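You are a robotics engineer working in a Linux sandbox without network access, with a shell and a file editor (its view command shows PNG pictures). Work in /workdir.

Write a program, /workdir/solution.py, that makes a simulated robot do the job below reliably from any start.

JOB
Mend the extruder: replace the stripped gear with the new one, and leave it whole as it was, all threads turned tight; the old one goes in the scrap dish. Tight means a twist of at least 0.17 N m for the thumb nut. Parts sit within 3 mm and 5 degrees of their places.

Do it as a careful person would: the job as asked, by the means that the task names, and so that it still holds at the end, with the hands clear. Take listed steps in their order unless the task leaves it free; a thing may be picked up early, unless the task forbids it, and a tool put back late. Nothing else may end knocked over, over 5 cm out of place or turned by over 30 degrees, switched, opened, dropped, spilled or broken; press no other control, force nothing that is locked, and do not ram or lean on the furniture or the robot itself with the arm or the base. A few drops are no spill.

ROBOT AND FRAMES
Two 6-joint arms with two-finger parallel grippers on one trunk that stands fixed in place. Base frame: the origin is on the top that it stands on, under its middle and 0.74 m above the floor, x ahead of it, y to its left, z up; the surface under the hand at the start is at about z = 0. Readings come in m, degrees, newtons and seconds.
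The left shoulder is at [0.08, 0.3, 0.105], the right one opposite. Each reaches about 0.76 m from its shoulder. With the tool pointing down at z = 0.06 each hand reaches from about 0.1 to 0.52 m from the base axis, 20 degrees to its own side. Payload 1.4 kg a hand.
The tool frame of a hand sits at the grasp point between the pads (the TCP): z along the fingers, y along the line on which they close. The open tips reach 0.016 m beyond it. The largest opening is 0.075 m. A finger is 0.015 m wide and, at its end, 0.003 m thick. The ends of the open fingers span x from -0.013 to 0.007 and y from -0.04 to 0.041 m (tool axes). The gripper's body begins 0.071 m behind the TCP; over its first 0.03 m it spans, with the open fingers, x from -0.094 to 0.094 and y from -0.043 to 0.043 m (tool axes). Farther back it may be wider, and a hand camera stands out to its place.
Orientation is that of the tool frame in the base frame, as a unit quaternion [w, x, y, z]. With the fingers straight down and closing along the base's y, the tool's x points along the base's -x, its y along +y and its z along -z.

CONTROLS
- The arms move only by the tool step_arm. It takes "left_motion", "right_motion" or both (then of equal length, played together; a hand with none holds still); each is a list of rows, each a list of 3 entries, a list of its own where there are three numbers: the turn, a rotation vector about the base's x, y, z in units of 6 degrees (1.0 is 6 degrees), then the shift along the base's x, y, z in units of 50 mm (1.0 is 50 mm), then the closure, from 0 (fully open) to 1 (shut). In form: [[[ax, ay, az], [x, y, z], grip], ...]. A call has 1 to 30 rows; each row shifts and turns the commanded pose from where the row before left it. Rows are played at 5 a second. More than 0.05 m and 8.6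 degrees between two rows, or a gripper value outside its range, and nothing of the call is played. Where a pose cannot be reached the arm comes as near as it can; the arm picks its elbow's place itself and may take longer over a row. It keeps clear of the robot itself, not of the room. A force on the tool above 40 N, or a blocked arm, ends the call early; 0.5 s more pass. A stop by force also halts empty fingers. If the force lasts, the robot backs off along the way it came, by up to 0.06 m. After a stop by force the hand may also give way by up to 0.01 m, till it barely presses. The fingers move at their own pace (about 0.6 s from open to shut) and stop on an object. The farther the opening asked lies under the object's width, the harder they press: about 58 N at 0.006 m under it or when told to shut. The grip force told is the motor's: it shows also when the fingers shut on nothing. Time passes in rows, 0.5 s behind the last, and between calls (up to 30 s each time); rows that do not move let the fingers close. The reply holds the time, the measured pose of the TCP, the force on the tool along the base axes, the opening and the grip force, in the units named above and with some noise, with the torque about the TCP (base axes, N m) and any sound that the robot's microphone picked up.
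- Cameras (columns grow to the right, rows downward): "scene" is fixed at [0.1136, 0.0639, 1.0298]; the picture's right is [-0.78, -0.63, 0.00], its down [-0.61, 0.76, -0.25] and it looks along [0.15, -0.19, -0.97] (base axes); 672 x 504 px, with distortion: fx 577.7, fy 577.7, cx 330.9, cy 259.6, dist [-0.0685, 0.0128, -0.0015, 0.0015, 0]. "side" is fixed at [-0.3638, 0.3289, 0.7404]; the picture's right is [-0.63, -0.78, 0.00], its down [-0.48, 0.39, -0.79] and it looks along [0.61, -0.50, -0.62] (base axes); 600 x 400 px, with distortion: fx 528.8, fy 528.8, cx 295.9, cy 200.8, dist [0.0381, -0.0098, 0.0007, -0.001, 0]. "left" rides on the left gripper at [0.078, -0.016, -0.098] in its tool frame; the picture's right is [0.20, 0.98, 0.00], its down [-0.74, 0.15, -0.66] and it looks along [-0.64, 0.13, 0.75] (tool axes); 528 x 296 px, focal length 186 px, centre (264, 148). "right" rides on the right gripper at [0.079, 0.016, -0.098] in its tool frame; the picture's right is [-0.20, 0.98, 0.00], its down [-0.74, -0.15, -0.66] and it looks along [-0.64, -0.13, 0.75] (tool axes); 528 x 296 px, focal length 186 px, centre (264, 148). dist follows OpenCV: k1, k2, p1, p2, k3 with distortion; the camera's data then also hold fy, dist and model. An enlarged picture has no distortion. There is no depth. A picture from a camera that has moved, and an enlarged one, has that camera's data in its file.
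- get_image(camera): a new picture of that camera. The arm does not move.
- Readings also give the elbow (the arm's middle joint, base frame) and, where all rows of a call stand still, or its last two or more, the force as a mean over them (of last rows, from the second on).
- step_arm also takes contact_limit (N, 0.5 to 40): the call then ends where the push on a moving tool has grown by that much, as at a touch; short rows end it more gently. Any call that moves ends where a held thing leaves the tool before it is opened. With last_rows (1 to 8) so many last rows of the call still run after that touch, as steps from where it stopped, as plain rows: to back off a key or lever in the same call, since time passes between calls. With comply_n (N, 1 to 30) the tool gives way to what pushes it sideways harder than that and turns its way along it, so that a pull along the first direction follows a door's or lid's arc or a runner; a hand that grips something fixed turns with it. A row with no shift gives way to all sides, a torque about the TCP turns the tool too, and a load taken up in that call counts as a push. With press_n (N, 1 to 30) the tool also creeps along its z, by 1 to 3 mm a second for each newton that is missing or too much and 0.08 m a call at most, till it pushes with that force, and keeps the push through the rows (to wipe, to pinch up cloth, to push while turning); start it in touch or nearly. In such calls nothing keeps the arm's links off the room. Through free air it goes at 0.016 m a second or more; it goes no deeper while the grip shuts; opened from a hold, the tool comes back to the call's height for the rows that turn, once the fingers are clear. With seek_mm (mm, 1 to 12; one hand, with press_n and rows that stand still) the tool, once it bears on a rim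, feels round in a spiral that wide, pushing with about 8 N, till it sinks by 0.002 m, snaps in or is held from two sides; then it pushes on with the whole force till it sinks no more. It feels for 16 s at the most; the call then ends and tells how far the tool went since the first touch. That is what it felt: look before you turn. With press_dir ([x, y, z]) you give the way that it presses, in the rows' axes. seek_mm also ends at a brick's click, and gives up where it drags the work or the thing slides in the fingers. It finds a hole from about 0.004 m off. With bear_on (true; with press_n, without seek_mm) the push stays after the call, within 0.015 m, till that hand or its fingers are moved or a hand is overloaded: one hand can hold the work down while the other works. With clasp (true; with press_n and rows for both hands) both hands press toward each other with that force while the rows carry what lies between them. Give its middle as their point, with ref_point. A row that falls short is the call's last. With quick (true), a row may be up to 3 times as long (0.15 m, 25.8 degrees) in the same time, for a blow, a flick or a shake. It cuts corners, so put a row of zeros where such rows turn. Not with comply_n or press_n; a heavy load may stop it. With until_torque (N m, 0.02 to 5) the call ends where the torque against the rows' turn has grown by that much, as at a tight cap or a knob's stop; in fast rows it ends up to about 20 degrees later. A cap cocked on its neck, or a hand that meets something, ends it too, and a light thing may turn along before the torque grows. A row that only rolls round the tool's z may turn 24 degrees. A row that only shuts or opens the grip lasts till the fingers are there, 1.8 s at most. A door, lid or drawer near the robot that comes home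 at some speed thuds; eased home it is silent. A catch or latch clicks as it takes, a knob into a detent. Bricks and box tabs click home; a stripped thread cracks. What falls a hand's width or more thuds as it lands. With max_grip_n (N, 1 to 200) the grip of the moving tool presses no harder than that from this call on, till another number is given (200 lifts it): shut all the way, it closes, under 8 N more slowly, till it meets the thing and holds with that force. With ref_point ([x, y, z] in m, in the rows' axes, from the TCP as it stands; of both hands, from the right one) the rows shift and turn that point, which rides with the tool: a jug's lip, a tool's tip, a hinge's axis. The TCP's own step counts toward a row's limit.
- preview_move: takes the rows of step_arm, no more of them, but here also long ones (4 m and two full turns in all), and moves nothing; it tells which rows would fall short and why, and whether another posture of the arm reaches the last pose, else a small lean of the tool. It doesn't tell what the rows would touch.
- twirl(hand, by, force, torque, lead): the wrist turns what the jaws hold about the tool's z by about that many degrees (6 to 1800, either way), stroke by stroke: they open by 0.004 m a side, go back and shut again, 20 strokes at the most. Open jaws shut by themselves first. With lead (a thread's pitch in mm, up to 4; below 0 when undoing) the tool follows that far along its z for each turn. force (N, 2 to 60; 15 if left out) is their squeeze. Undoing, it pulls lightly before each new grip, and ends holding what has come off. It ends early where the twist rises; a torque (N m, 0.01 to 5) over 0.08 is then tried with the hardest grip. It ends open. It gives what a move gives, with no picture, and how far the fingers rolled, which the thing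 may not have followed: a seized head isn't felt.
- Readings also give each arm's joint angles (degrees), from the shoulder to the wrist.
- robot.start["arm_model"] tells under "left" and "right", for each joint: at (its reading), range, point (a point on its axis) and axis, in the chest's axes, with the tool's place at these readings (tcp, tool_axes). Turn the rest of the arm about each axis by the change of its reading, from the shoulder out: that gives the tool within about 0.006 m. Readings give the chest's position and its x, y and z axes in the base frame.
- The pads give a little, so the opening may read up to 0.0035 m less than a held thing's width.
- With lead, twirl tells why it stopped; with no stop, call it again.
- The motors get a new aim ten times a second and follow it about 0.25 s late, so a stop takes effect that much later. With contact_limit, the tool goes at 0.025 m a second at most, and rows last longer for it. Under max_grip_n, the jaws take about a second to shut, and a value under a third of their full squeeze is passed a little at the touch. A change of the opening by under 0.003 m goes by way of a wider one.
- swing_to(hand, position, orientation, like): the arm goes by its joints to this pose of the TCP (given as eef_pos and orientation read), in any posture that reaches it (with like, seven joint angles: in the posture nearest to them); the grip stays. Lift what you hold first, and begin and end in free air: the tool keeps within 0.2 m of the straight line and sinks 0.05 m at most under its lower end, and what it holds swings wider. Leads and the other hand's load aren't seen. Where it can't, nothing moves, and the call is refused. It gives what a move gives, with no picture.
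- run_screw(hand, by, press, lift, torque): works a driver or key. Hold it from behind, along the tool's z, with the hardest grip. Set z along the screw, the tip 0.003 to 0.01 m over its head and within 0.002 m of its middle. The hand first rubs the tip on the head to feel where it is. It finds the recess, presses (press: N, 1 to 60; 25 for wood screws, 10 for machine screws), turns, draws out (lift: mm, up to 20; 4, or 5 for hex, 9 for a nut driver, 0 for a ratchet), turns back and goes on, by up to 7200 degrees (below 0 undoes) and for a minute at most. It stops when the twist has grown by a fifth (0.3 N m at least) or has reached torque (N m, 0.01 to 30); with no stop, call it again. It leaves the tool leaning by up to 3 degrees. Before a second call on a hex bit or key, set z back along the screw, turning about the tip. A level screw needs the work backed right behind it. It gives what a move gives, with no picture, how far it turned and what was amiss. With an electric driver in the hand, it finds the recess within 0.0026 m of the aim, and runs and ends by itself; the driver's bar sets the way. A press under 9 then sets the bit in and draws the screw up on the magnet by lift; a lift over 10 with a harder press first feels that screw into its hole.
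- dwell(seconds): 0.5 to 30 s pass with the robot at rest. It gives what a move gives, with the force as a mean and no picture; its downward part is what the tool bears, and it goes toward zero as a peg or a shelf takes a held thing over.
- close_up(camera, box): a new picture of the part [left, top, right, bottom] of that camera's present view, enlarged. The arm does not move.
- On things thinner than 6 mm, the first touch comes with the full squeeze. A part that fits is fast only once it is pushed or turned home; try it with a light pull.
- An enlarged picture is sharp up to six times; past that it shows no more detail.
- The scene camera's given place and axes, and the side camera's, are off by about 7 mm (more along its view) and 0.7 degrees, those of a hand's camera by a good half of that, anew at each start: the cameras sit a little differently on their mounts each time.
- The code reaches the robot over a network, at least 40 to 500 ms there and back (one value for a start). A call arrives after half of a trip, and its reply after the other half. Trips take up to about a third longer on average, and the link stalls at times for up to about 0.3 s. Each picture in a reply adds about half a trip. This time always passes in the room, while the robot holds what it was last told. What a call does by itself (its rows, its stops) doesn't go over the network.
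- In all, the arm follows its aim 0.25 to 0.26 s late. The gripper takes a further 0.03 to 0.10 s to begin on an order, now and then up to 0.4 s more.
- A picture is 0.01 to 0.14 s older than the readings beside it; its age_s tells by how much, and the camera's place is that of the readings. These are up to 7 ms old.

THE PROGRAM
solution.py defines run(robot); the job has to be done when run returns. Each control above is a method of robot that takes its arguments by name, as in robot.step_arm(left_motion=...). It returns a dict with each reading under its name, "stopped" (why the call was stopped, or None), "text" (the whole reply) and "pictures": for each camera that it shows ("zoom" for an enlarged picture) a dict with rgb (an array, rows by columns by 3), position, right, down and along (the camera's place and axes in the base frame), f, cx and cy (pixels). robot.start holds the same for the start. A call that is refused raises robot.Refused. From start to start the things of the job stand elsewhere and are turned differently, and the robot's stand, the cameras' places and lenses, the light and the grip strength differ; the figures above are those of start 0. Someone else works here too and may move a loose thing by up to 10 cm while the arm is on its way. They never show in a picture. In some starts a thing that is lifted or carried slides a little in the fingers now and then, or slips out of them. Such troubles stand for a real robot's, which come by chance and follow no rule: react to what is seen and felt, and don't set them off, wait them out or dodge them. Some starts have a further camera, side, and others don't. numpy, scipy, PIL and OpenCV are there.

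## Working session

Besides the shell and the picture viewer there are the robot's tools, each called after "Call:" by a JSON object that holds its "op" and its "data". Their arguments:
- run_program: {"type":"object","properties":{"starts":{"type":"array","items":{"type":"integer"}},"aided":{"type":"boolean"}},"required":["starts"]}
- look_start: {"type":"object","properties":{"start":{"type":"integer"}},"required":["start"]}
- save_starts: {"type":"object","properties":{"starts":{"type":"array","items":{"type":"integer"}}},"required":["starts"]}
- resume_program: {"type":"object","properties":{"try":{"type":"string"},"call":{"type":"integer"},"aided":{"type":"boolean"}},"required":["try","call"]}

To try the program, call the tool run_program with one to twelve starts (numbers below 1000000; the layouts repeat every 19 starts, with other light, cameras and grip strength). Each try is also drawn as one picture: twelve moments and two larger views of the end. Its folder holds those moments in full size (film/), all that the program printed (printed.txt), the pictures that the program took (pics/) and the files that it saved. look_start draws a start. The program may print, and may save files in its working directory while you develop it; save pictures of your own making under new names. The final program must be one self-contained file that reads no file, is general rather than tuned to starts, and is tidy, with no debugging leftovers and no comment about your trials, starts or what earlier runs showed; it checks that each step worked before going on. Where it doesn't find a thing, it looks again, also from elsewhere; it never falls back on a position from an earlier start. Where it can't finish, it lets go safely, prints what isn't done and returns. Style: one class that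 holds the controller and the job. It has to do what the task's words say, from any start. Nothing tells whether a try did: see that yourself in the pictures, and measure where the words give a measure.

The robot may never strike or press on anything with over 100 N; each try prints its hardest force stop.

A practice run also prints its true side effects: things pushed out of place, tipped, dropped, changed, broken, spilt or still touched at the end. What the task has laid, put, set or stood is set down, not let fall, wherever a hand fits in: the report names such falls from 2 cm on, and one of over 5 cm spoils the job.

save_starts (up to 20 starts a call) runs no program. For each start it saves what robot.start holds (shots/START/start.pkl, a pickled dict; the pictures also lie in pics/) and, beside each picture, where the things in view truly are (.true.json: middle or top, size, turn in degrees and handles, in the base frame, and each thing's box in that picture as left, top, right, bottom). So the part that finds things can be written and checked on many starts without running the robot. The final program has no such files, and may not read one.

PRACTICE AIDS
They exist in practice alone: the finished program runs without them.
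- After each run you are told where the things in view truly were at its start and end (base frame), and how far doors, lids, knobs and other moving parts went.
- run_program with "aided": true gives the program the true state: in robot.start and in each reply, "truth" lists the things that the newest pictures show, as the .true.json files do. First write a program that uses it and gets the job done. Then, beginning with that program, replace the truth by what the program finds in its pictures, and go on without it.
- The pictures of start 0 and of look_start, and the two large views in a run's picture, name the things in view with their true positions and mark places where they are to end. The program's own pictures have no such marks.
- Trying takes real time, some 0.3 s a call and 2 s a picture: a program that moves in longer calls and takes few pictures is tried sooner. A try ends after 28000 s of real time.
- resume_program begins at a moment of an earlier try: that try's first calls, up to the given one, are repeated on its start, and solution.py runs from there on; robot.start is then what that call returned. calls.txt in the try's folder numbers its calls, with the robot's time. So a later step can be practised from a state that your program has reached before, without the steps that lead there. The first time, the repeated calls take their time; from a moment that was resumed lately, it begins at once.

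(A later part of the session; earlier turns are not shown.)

View /tmp/m1.png

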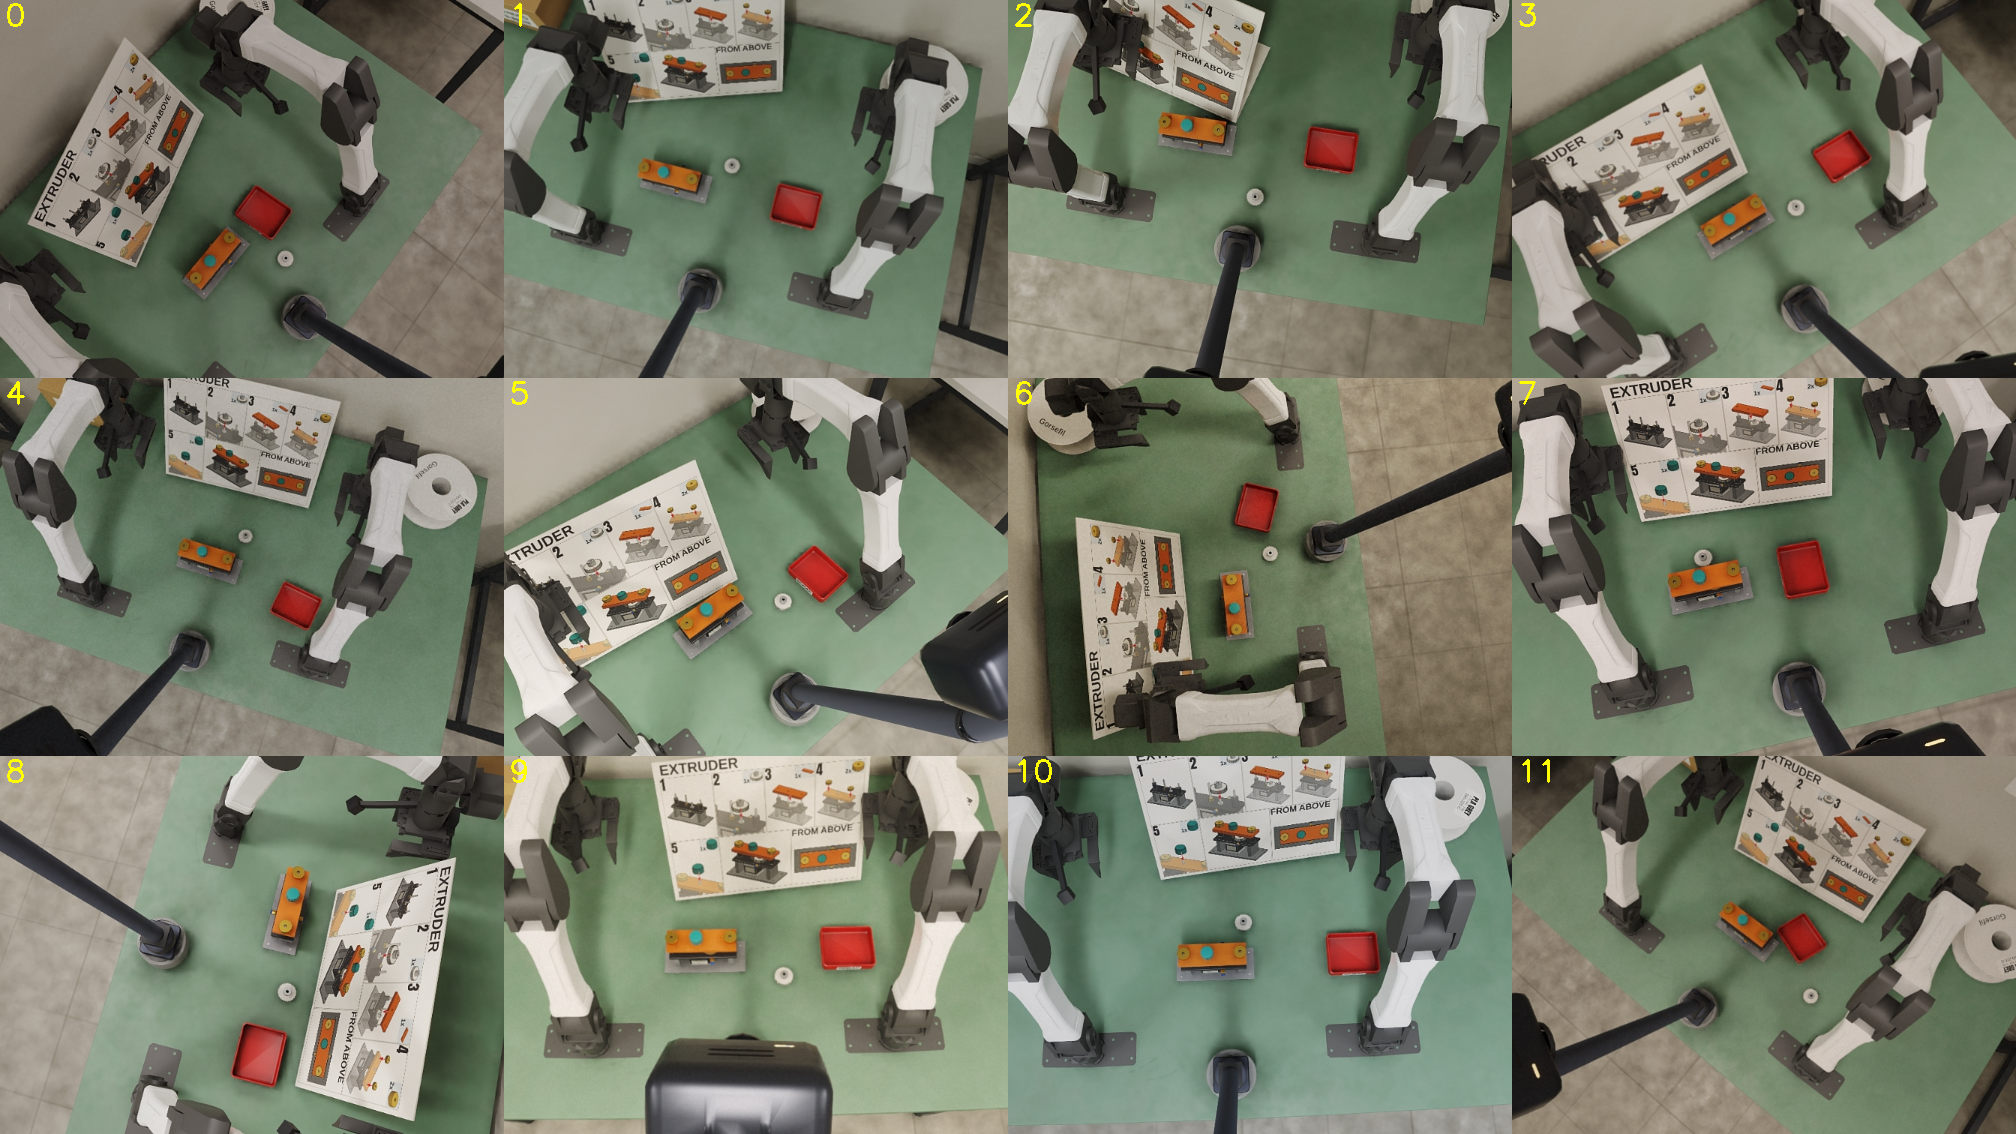

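View /tmp/m2.png

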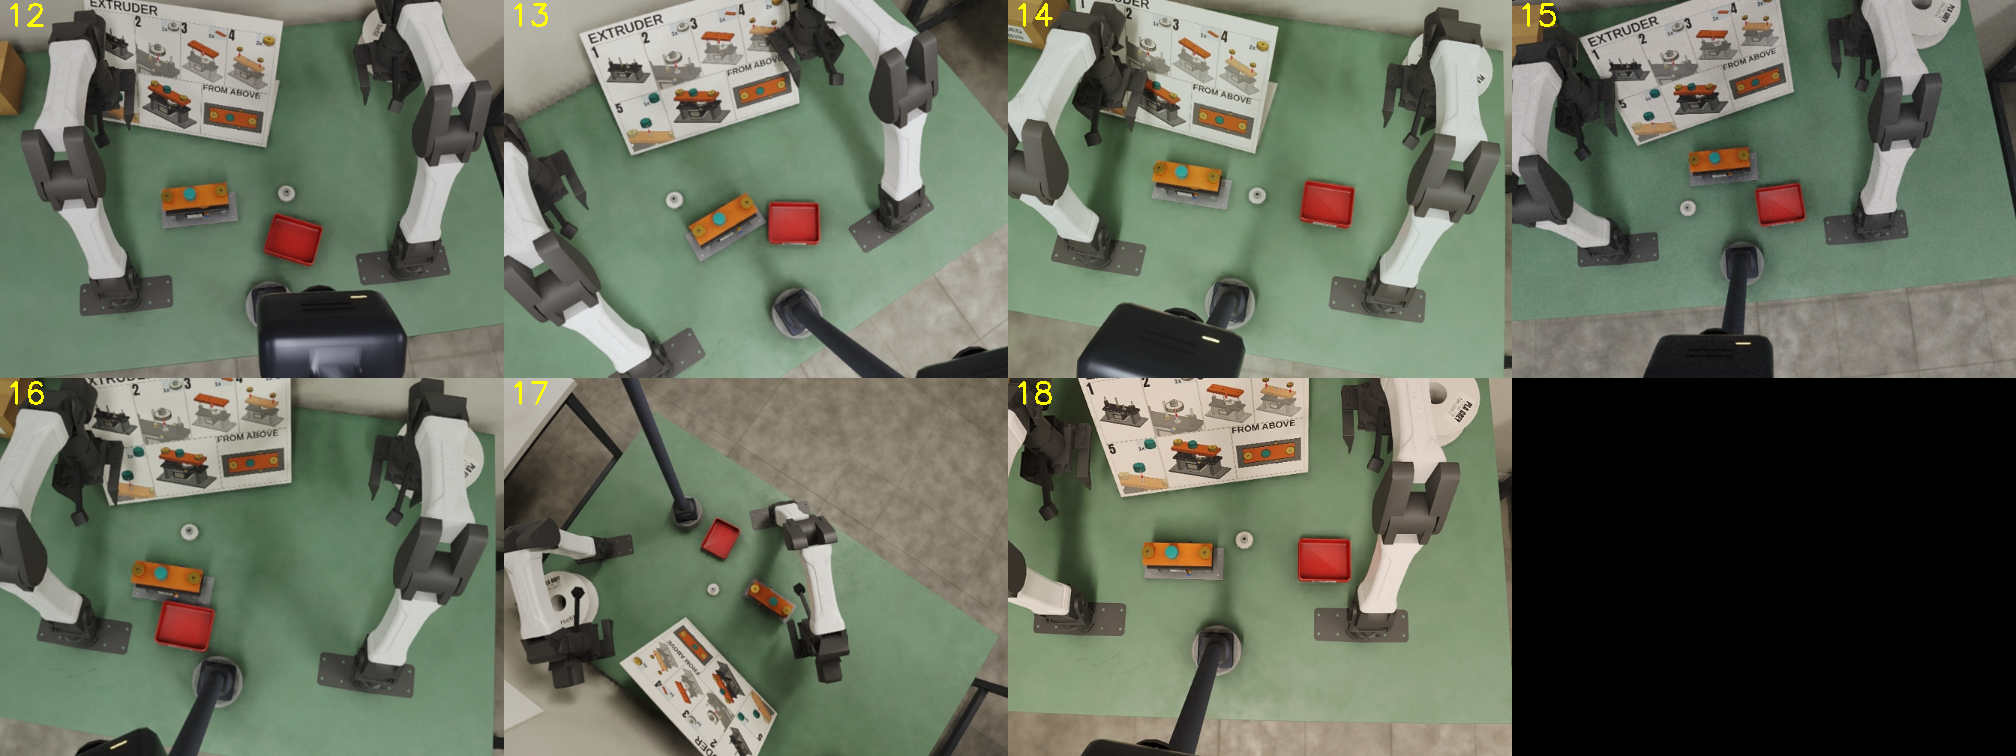

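```bash
cd /workdir; cat > solution.py <<'E'
import numpy as np, cv2
def proj(c,P):
    d=np.asarray(P,float)-c['position']
    z=d@c['along']
    return np.array([c['cx']+c['f']*(d@c['right'])/z, c['cy']+c['f']*(d@c['down'])/z])
def run(robot):
    tr={t['name']:t for t in robot.start['truth']} if isinstance(robot.start['truth'],list) else {t['name']:t for t in robot.start['truth']['things']}
    print(robot.start['truth'])
    print([a for a in dir(robot) if not a.startswith('_')])
    for cam in ('scene','side'):
        c=robot.start['pictures'][cam]
        for name,r in (('extruder cover',56),('new gear',25),('scrap dish',50)):
            P=np.array(tr[name]['centre']); 
            if name=='extruder cover': P[2]=0.06
            u=proj(c,P)
            r=robot.close_up(camera=cam,box=[int(u[0]-r),int(u[1]-r),int(u[0]+r),int(u[1]+r)])
            print(r['text']); print({k:(v.shape if k=='rgb' else v) for k,v in r['pictures']['zoom'].items()})
        u=proj(c,tr['leaflet']['centre'])
        for dx in (-100,-20,60):
            for dy in (-80,0):
                try:
                    robot.close_up(camera=cam,box=[max(0,int(u[0]+dx-30)),max(0,int(u[1]+dy)),int(u[0]+dx+70),int(u[1]+dy+100)])
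                except robot.Refused as e: print(e)
E
```

```text
(no output)
```

Call:
{"op": "run_program", "data": {"starts": [0], "aided": true}}

```text
start 0: the program ran to its end; ended at 4 s after 18 calls; force stops 0; side effects: none; picture: runs/002_start0/film.png
truly, at the start (base frame, m): new gear middle [0.113, -0.08, 0.01], turned -165.0 degrees; extruder cover middle [0.235, 0.03, 0.087], turned -90.0 degrees; thumb nut middle [0.235, 0.086, 0.099], turned -90.0 degrees; thumb nut middle [0.235, -0.026, 0.099], turned -90.0 degrees; feed knob middle [0.235, 0.039, 0.103], turned -90.0 degrees; stripped gear middle [0.235, 0.015, 0.069], turned -90.0 degrees; scrap top [0.222, -0.133, 0.004], turned -176.0 degrees; scrap dish middle [0.222, -0.133, 0.013], turned -176.0 degrees; leaflet middle [0.531, -0.01, 0.133], turned -72.0 degrees; filament spool middle [0.615, -0.51, 0.033], turned 144.0 degrees; stock carton middle [0.615, 0.55, 0.055], turned -95.0 degrees
truly, at the end (base frame, m): new gear middle [0.113, -0.08, 0.01], turned -165.0 degrees; extruder cover middle [0.235, 0.03, 0.087], turned -90.0 degrees; thumb nut middle [0.235, 0.086, 0.099], turned -90.0 degrees; thumb nut middle [0.235, -0.026, 0.099], turned -90.0 degrees; feed knob middle [0.235, 0.039, 0.103], turned -90.0 degrees; stripped gear middle [0.235, 0.015, 0.069], turned -90.0 degrees; scrap top [0.222, -0.133, 0.004], turned -176.0 degrees; scrap dish middle [0.222, -0.133, 0.013], turned -176.0 degrees; leaflet middle [0.531, -0.01, 0.133], turned -72.0 degrees; filament spool middle [0.615, -0.51, 0.033], turned 144.0 degrees; stock carton middle [0.615, 0.55, 0.055], turned -95.0 degrees
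 {'name': 'scrap', 'top': [0.222, -0.133, 0.004], 'size': [0.104, 0.084], 'yaw': -176.0}, {'name': 'scrap dish', 'centre': [0.222, -0.133, 0.013], 'size': [0.11, 0.09, 0.025], 'yaw': -176.0, 'tilt': 0, 'foot_top_z': [0.0, 0.025]}, {'name': 'leaflet', 'centre': [0.531, -0.01, 0.133], 'size': [0.42, 0.193, 0.265], 'yaw': -72.0, 'tilt': 0, 'foot_top_z': [0.0, 0.265]}, {'name': 'filament spool', 'centre': [0.615, -0.51, 0.033], 'size': [0.2, 0.2, 0.066], 'yaw': 144.0, 'tilt': 0, 'foot_top_z': [0.0, 0.066]}, {'name': 'stock carton', 'centre': [0.615, 0.55, 0.055], 'size': [0.19, 0.14, 0.11], 'yaw': -95.0, 'tilt': 0, 'foot_top_z': [0.0, 0.11]}]
['Refused', 'start']
4.47 times; it has an f, cx and cy of its own
{'position': array([0.1136, 0.0639, 1.0298]), 'right': array([-0.7804, -0.6253,  0.    ]), 'down': array([-0.6061,  0.7565, -0.2457]), 'along': array([ 0.1537, -0.1918, -0.9693]), 'f': 2582.2, 'cx': 538.3, 'cy': -117.9, 'age_s': 0.117, 'rgb': (506, 672, 3)}
10.04 times; it has an f, cx and cy of its own
{'position': array([0.1136, 0.0639, 1.0298]), 'right': array([-0.7804, -0.6253,  0.    ]), 'down': array([-0.6061,  0.7565, -0.2457]), 'along': array([ 0.1537, -0.1918, -0.9693]), 'f': 5801.1, 'cx': -178.3, 'cy': -557.0, 'age_s': 0.118, 'rgb': (506, 672, 3)}
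5.05 times; it has an f, cx and cy of its own
{'position': array([0.1136, 0.0639, 1.0298]), 'right': array([-0.7804, -0.6253,  0.    ]), 'down': array([-0.6061,  0.7565, -0.2457]), 'along': array([ 0.1537, -0.1918, -0.9693]), 'f': 2915.4, 'cx': 229.4, 'cy': 154.4, 'age_s': 0.119, 'rgb': (506, 672, 3)}
3.54 times; it has an f, cx and cy of its own
{'position': array([-0.3638,  0.3289,  0.7404]), 'right': array([-0.6306, -0.7761,  0.    ]), 'down': array([-0.4804,  0.3903, -0.7854]), 'along': array([ 0.6096, -0.4953, -0.6189]), 'f': 1873.4, 'cx': 592.6, 'cy': -60.7, 'age_s': 0.073, 'rgb': (396, 600, 3)}
7.96 times; it has an f, cx and cy of its own
{'position': array([-0.3638,  0.3289,  0.7404]), 'right': array([-0.6306, -0.7761,  0.    ]), 'down': array([-0.4804,  0.3903, -0.7854]), 'along': array([ 0.6096, -0.4953, -0.6189]), 'f': 4209.1, 'cx': 227.6, 'cy': -622.0, 'age_s': 0.063, 'rgb': (396, 600, 3)}
3.96 times; it has an f, cx and cy of its own
{'position': array([-0.3638,  0.3289,  0.7404]), 'right': array([-0.6306, -0.7761,  0.    ]), 'down': array([-0.4804,  0.3903, -0.7854]), 'along': array([ 0.6096, -0.4953, -0.6189]), 'f': 2096.0, 'cx': 323.3, 'cy': -20.6, 'age_s': 0.111, 'rgb': (396, 600, 3)}
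```

```bash
cd /workdir; ls -R runs | head -80; cat runs/002_start0/calls.txt; cd runs/002_start0/pics; python3 -c "
import cv2,glob,numpy as np
f=sorted(glob.glob('*zoom*.png'))
print(f)
I=[cv2.resize(cv2.imread(x),(672,506)) if i<9 else cv2.imread(x) for i,x in enumerate(f)]
cv2.imwrite('/tmp/m1.png',np.vstack([np.hstack(I[i:i+3]) for i in (0,3,6)]))
cv2.imwrite('/tmp/m2.png',np.vstack([np.hstack([cv2.resize(a,(600,400)) for a in I[i:i+3]]) for i in (9,12,15)]))
"
```

```text
runs:
002_start0

runs/002_start0:
calls.txt
film
film.png
pics
printed.txt
solution.py

runs/002_start0/film:
00_0s.png
01_0s.png
02_0s.png
03_0s.png
04_0s.png
05_0s.png
06_4s.png
07_4s.png
08_4s.png
09_4s.png
10_4s.png
11_4s.png

runs/002_start0/pics:
000_left.json
000_left.png
000_right.json
000_right.png
000_scene.json
000_scene.png
000_side.json
000_side.png
001_zoom.json
001_zoom.png
002_zoom.json
002_zoom.png
003_zoom.json
003_zoom.png
004_zoom.json
004_zoom.png
005_zoom.json
005_zoom.png
006_zoom.json
006_zoom.png
007_zoom.json
007_zoom.png
008_zoom.json
008_zoom.png
009_zoom.json
009_zoom.png
010_zoom.json
010_zoom.png
011_zoom.json
011_zoom.png
012_zoom.json
012_zoom.png
013_zoom.json
013_zoom.png
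014_zoom.json
014_zoom.png
015_zoom.json
015_zoom.png
016_zoom.json
016_zoom.png
017_zoom.json
017_zoom.png
018_zoom.json
018_zoom.png
1 0.1 s close_up
2 0.3 s close_up
3 0.5 s close_up
4 0.7 s close_up
5 0.9 s close_up
6 1.1 s close_up
7 1.3 s close_up
8 1.6 s close_up
9 1.7 s close_up
10 1.9 s close_up
11 2.1 s close_up
12 2.3 s close_up
13 2.5 s close_up
14 2.7 s close_up
15 2.9 s close_up
16 3.1 s close_up
17 3.2 s close_up
18 3.4 s close_up
['001_zoom.png', '002_zoom.png', '003_zoom.png', '004_zoom.png', '005_zoom.png', '006_zoom.png', '007_zoom.png', '008_zoom.png', '009_zoom.png', '010_zoom.png', '011_zoom.png', '012_zoom.png', '013_zoom.png', '014_zoom.png', '015_zoom.png', '016_zoom.png', '017_zoom.png', '018_zoom.png']
```

View /tmp/m1.png

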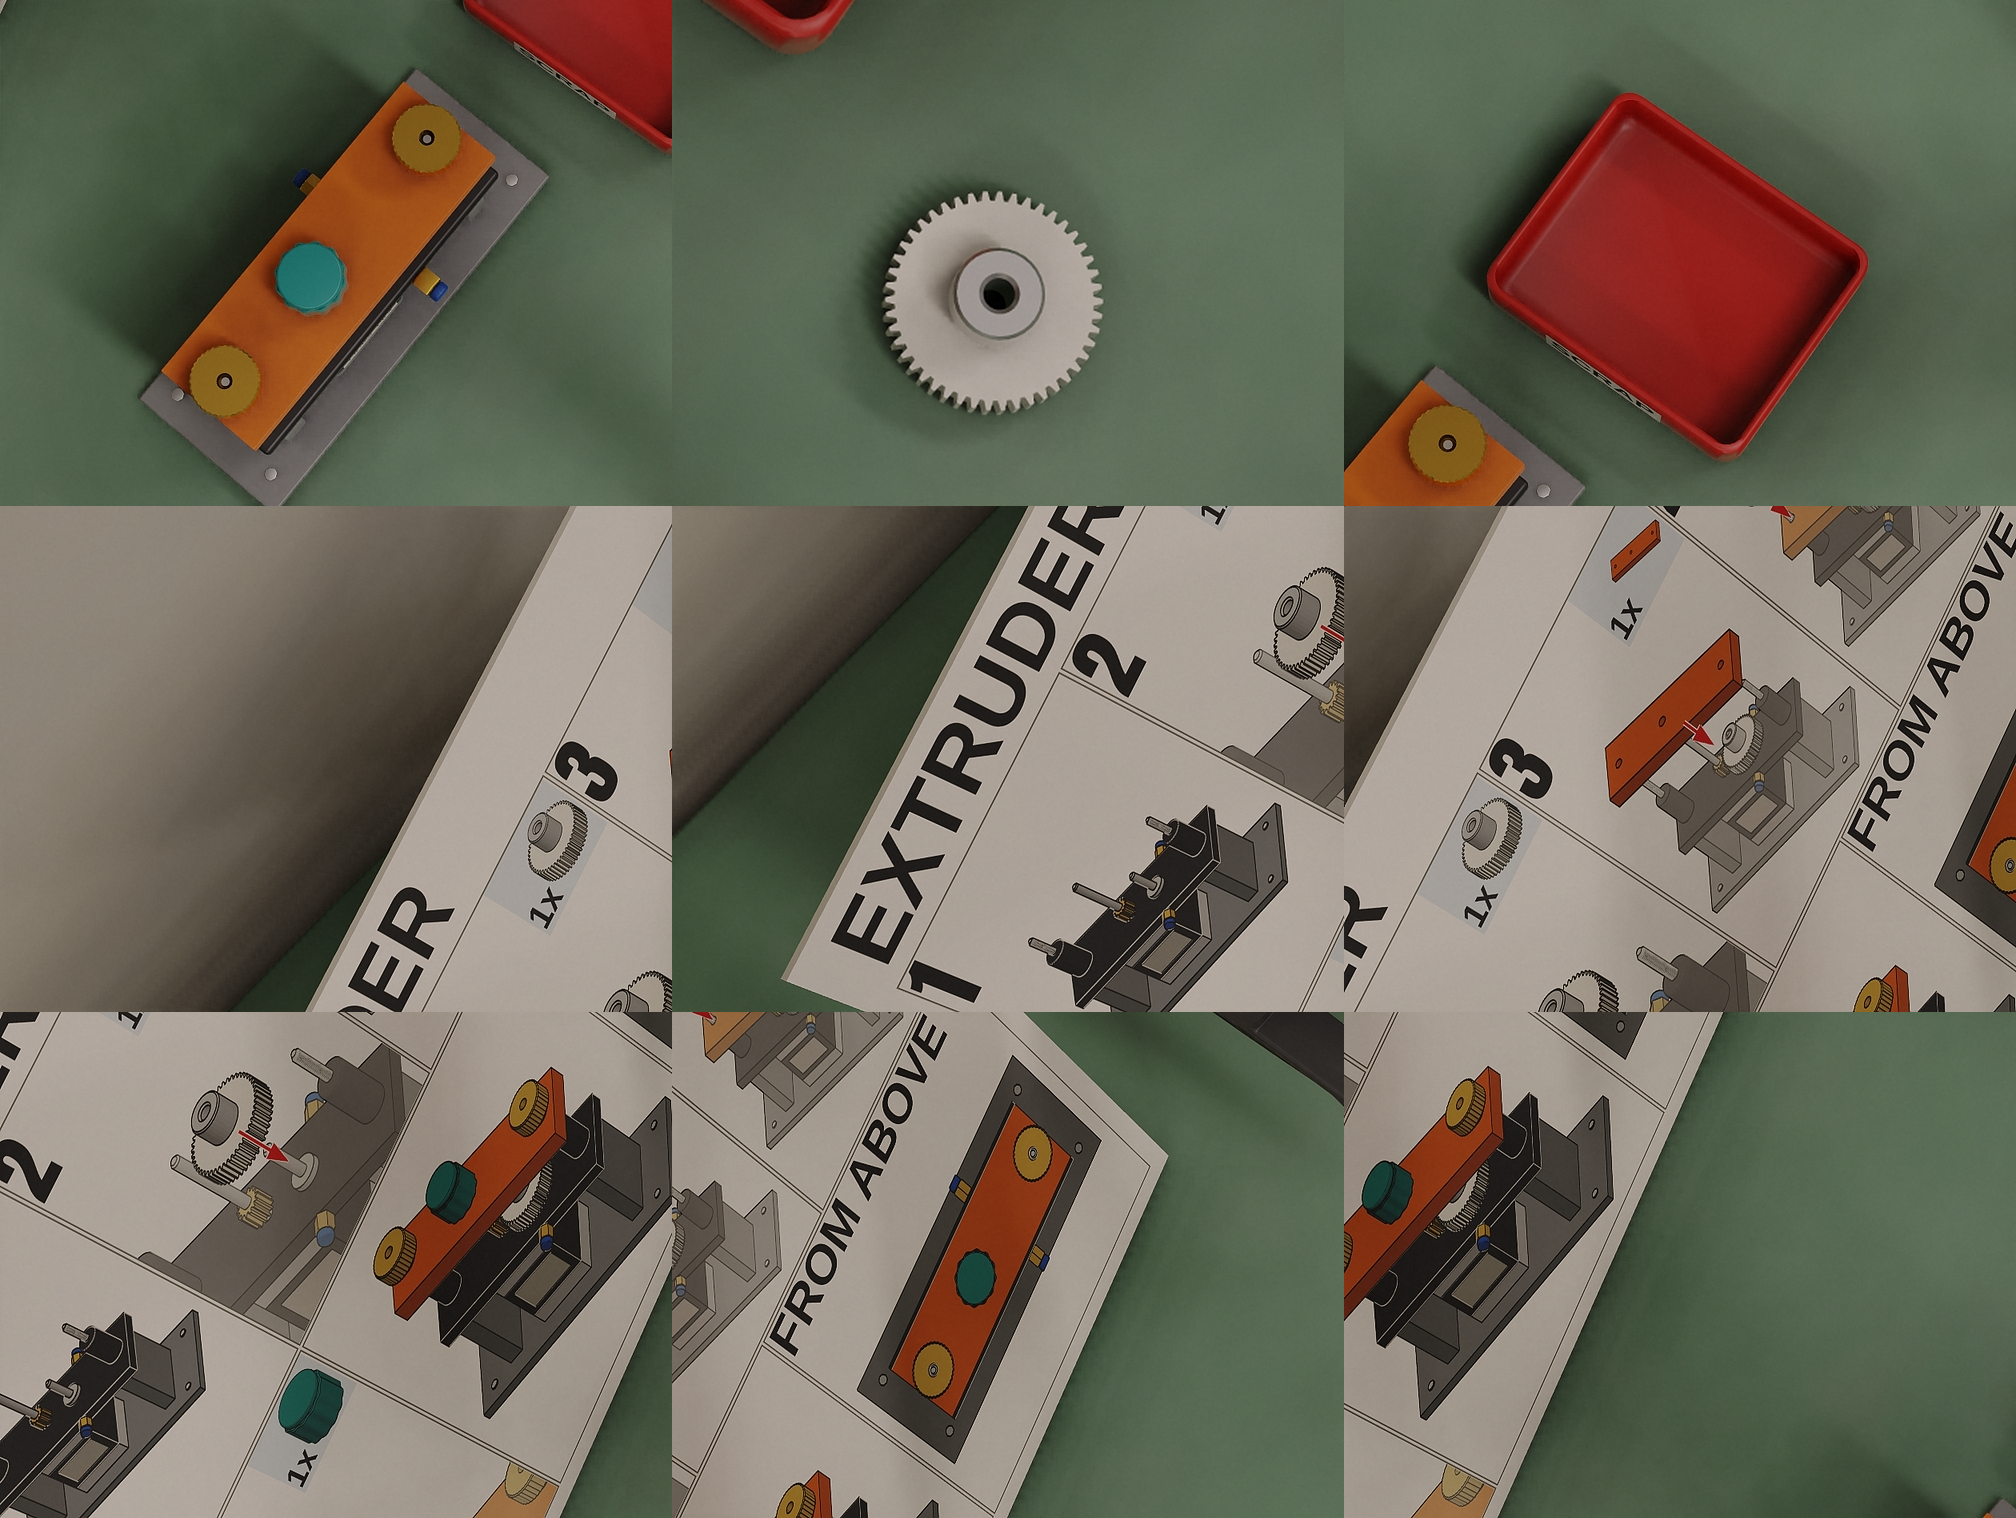

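View /tmp/m2.png

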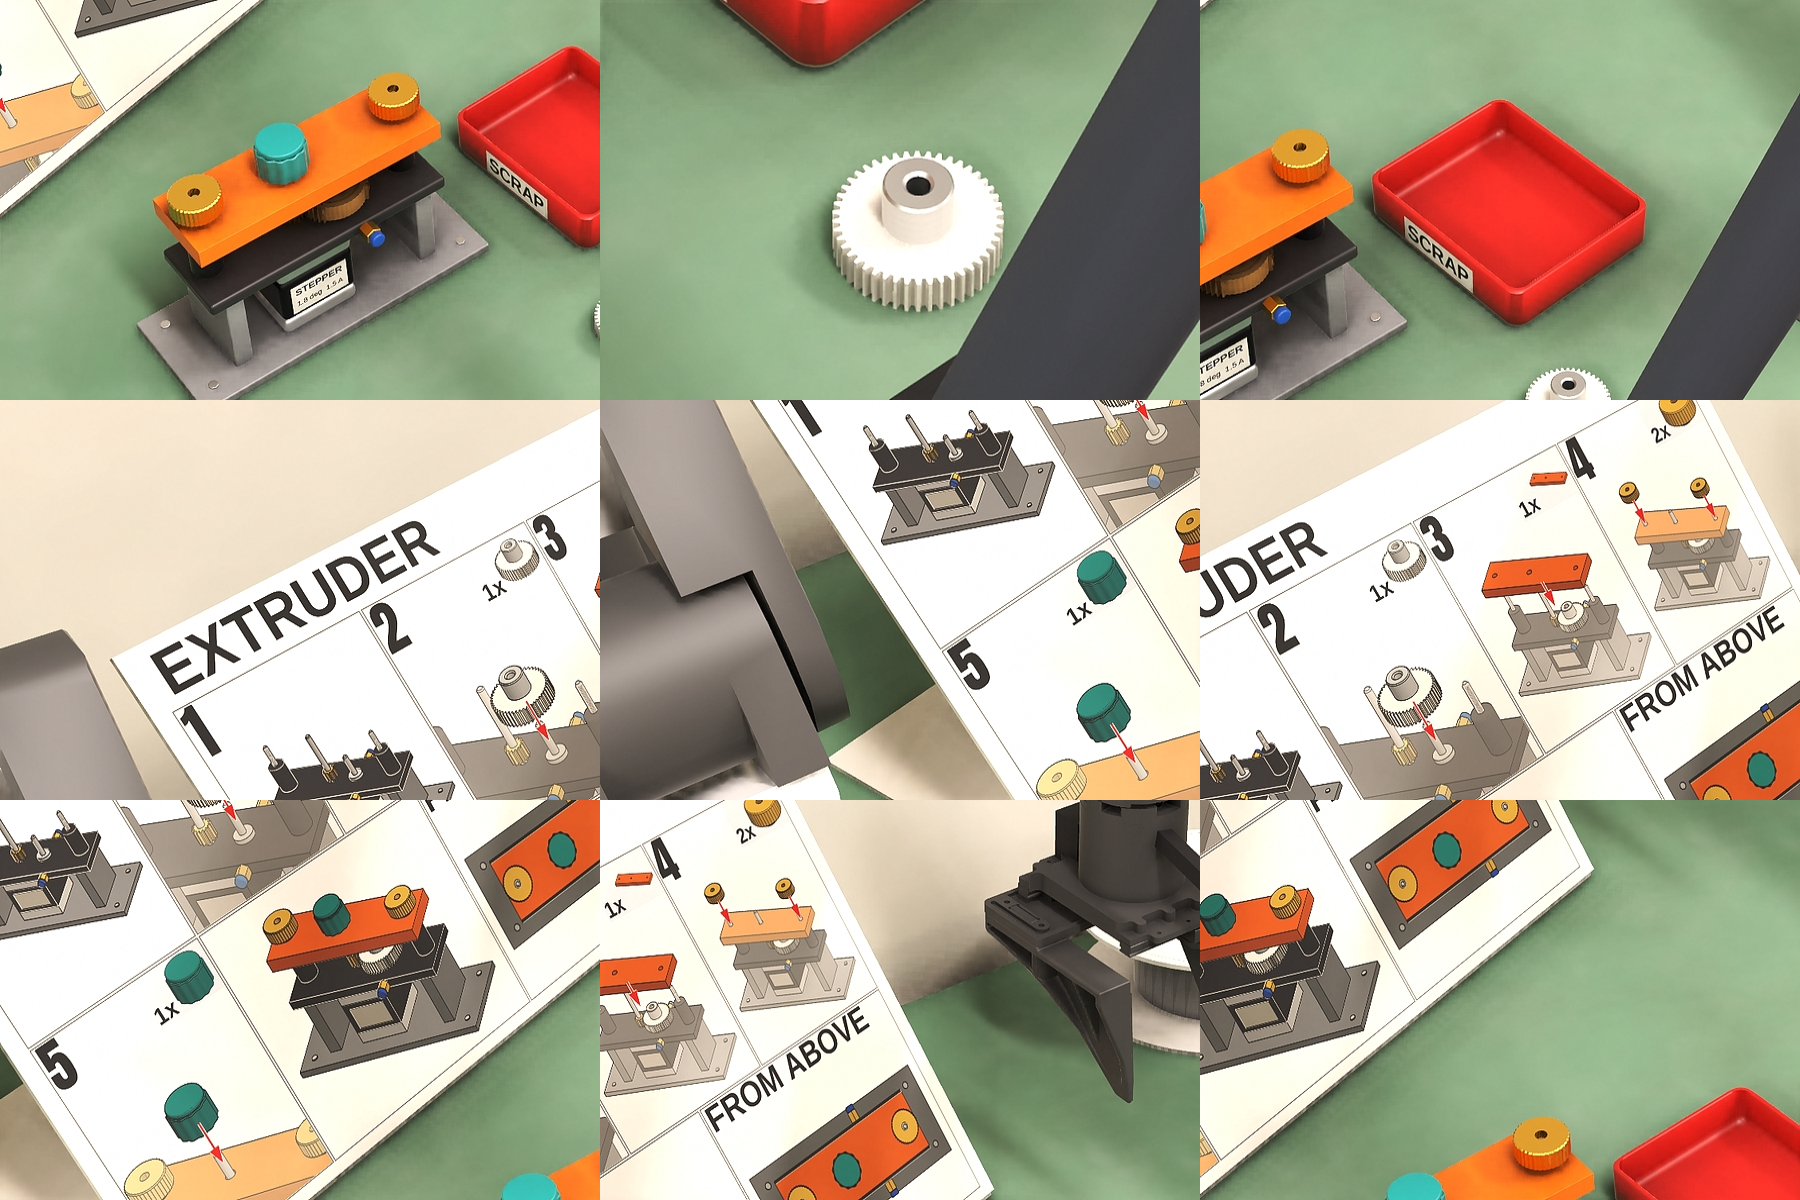

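```bash
cd /workdir; cat > solution.py <<'E'
import numpy as np, cv2, pickle, time, os
from scipy.spatial.transform import Rotation as Rot
def pose(r,h):
    q=r[h+'_orientation']
    return np.array(r[h+'_eef_pos']), Rot.from_quat([q[1],q[2],q[3],q[0]])
DOWN=Rot.from_matrix(np.diag([-1.,1,-1]))
def run(robot):
    print(os.getcwd())
    last=robot.start
    def rel(h,dp,dr,g,n=None,**k):
        nonlocal last
        n=n or int(max(1,np.ceil(np.linalg.norm(dp)/0.03),np.ceil(np.degrees(np.linalg.norm(dr))/8)))
        rows=[[list(np.degrees(dr)/6/n),list(np.array(dp)/0.05/n),g]]*n
        t=time.time()
        last=robot.step_arm(**{h+'_motion':rows},**k)
        print('move',np.round(dp,4),n,'real',round(time.time()-t,2),'t',last['time'],last[h+'_eef_pos'],last[h+'_orientation'],last[h+'_wrist_force'],last[h+'_joint angles'],last['stopped'],list(last.get('pictures',{})))
    h='left'
    p,R=pose(last,h)
    rel(h,[-0.1,0,0.1],np.zeros(3),0)
    print(last['text'])
    print(last.keys())
    p,R=pose(last,h)
    rel(h,np.array([0.235,0.04,0.17])-p,(Rot.from_euler('z',0,degrees=True)*DOWN*R.inv()).as_rotvec(),0)
    for i in range(3): rel(h,[0,0,0],np.zeros(3),0,n=2)
    r=robot.get_image(camera='left'); print(r['text'],r.keys())
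    r=robot.close_up(camera='left',box=[132,30,396,178])
    r=robot.get_image(camera='scene')
    for ax in range(3):
        for s in (1,1,1,1,1,1,-1,-1,-1,-1,-1,-1,-1,-1,-1,-1,1,1,1,1):
            d=np.zeros(3); d[ax]=0.001*s
            rel(h,d,np.zeros(3),0,n=1)
    r=robot.preview_move(left_motion=[[[0,0,0],[0,-6,-2],0]]); print(r)
E
```

```text
(no output)
```

Call:
{"op": "run_program", "data": {"starts": [0]}}

```text
start 0: the program ran to its end; ended at 58 s after 69 calls; force stops 0; side effects: none; picture: runs/003_start0/film.png
truly, at the start (base frame, m): new gear middle [0.113, -0.08, 0.01], turned -165.0 degrees; extruder cover middle [0.235, 0.03, 0.087], turned -90.0 degrees; thumb nut middle [0.235, 0.086, 0.099], turned -90.0 degrees; thumb nut middle [0.235, -0.026, 0.099], turned -90.0 degrees; feed knob middle [0.235, 0.039, 0.103], turned -90.0 degrees; stripped gear middle [0.235, 0.015, 0.069], turned -90.0 degrees; scrap top [0.222, -0.133, 0.004], turned -176.0 degrees; scrap dish middle [0.222, -0.133, 0.013], turned -176.0 degrees; leaflet middle [0.531, -0.01, 0.133], turned -72.0 degrees; filament spool middle [0.615, -0.51, 0.033], turned 144.0 degrees; stock carton middle [0.615, 0.55, 0.055], turned -95.0 degrees
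truly, at the end (base frame, m): new gear middle [0.113, -0.08, 0.01], turned -165.0 degrees; extruder cover middle [0.235, 0.03, 0.087], turned -90.0 degrees; thumb nut middle [0.235, 0.086, 0.099], turned -90.0 degrees; thumb nut middle [0.235, -0.026, 0.099], turned -90.0 degrees; feed knob middle [0.235, 0.039, 0.103], turned -90.0 degrees; stripped gear middle [0.235, 0.015, 0.069], turned -90.0 degrees; scrap top [0.222, -0.133, 0.004], turned -176.0 degrees; scrap dish middle [0.222, -0.133, 0.013], turned -176.0 degrees; leaflet middle [0.531, -0.01, 0.133], turned -72.0 degrees; filament spool middle [0.615, -0.51, 0.033], turned 144.0 degrees
0.2326, 0.0399, 0.1684] [-0.003, -0.002, 1.0, 0.0] [1.3, -2.1, 0.8] [50.1, 15.7, 0.0, 76.8, 87.7, 89.8, 50.3] None []
move [ 0.     0.    -0.001] 1 real 0.7 t 49.7 [0.2324, 0.0401, 0.1682] [-0.003, -0.002, 1.0, 0.0] [1.6, -2.0, 0.7] [50.1, 15.7, 0.0, 76.9, 87.6, 89.8, 50.3] None []
move [ 0.     0.    -0.001] 1 real 0.74 t 50.6 [0.232, 0.0414, 0.1663] [-0.004, -0.002, 1.0, 0.003] [1.7, -1.7, 0.8] [50.0, 15.7, 0.0, 77.4, 87.5, 89.8, 50.3] None []
move [ 0.     0.    -0.001] 1 real 1.56 t 51.4 [0.2322, 0.0415, 0.1654] [-0.004, -0.002, 1.0, 0.003] [1.2, -1.5, 1.2] [49.9, 15.6, 0.0, 77.6, 87.3, 89.8, 50.3] None []
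move [ 0.     0.    -0.001] 1 real 0.73 t 52.2 [0.2322, 0.0415, 0.1648] [-0.004, -0.002, 1.0, 0.003] [0.9, -1.9, 1.8] [50.0, 15.6, 0.0, 77.9, 87.1, 89.8, 50.3] None []
move [ 0.     0.    -0.001] 1 real 0.76 t 53.1 [0.2324, 0.0414, 0.1639] [-0.004, -0.002, 1.0, 0.003] [1.7, -2.4, 0.9] [50.0, 15.6, 0.0, 78.0, 86.9, 89.8, 50.3] None []
move [ 0.     0.    -0.001] 1 real 0.72 t 53.9 [0.2328, 0.041, 0.163] [-0.004, -0.004, 1.0, 0.002] [1.3, -0.6, 0.2] [49.9, 15.6, 0.0, 78.2, 86.6, 89.8, 50.3] None []
move [ 0.     0.    -0.001] 1 real 0.72 t 54.7 [0.233, 0.0408, 0.1629] [-0.004, -0.004, 1.0, 0.002] [0.6, -2.0, 1.6] [49.9, 15.6, 0.0, 78.2, 86.5, 89.8, 50.3] None []
move [0.    0.    0.001] 1 real 0.71 t 55.6 [0.233, 0.0408, 0.1628] [-0.004, -0.004, 1.0, 0.002] [-0.2, -0.2, 1.1] [49.9, 15.6, 0.0, 78.3, 86.5, 89.8, 50.3] None []
move [0.    0.    0.001] 1 real 0.71 t 56.4 [0.2327, 0.0407, 0.163] [-0.003, -0.003, 1.0, 0.002] [0.6, -0.7, 0.1] [50.0, 15.6, 0.0, 78.2, 86.6, 89.8, 50.3] None []
move [0.    0.    0.001] 1 real 1.78 t 57.2 [0.2333, 0.0393, 0.1647] [-0.002, -0.003, 1.0, -0.001] [-0.7, 0.6, -0.5] [50.0, 15.6, 0.0, 77.7, 86.6, 89.8, 50.3] None []
move [0.    0.    0.001] 1 real 0.73 t 58.1 [0.2338, 0.0396, 0.1651] [-0.001, -0.003, 1.0, -0.002] [-1.0, 1.7, -1.5] [49.9, 15.6, 0.0, 77.7, 86.7, 89.8, 50.3] None []
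{'stopped': None, 'text': 'left hand would fall short: row 1 (row 1: joint 4 at its end (1 is at the shoulder); short by 0.192 m and 0.0 degrees; no clear posture reaches the last pose from here; it does with the tool turned by [-21.0, -21.0, 0.0] degrees about the base axes)', 'left hand would fall short': 'row 1 (row 1: joint 4 at its end (1 is at the shoulder); short by 0.192 m and 0.0 degrees; no clear posture reaches the last pose from here; it does with the tool turned by [-21.0, -21.0, 0.0] degrees about the base axes)', 'pictures': {}}
```

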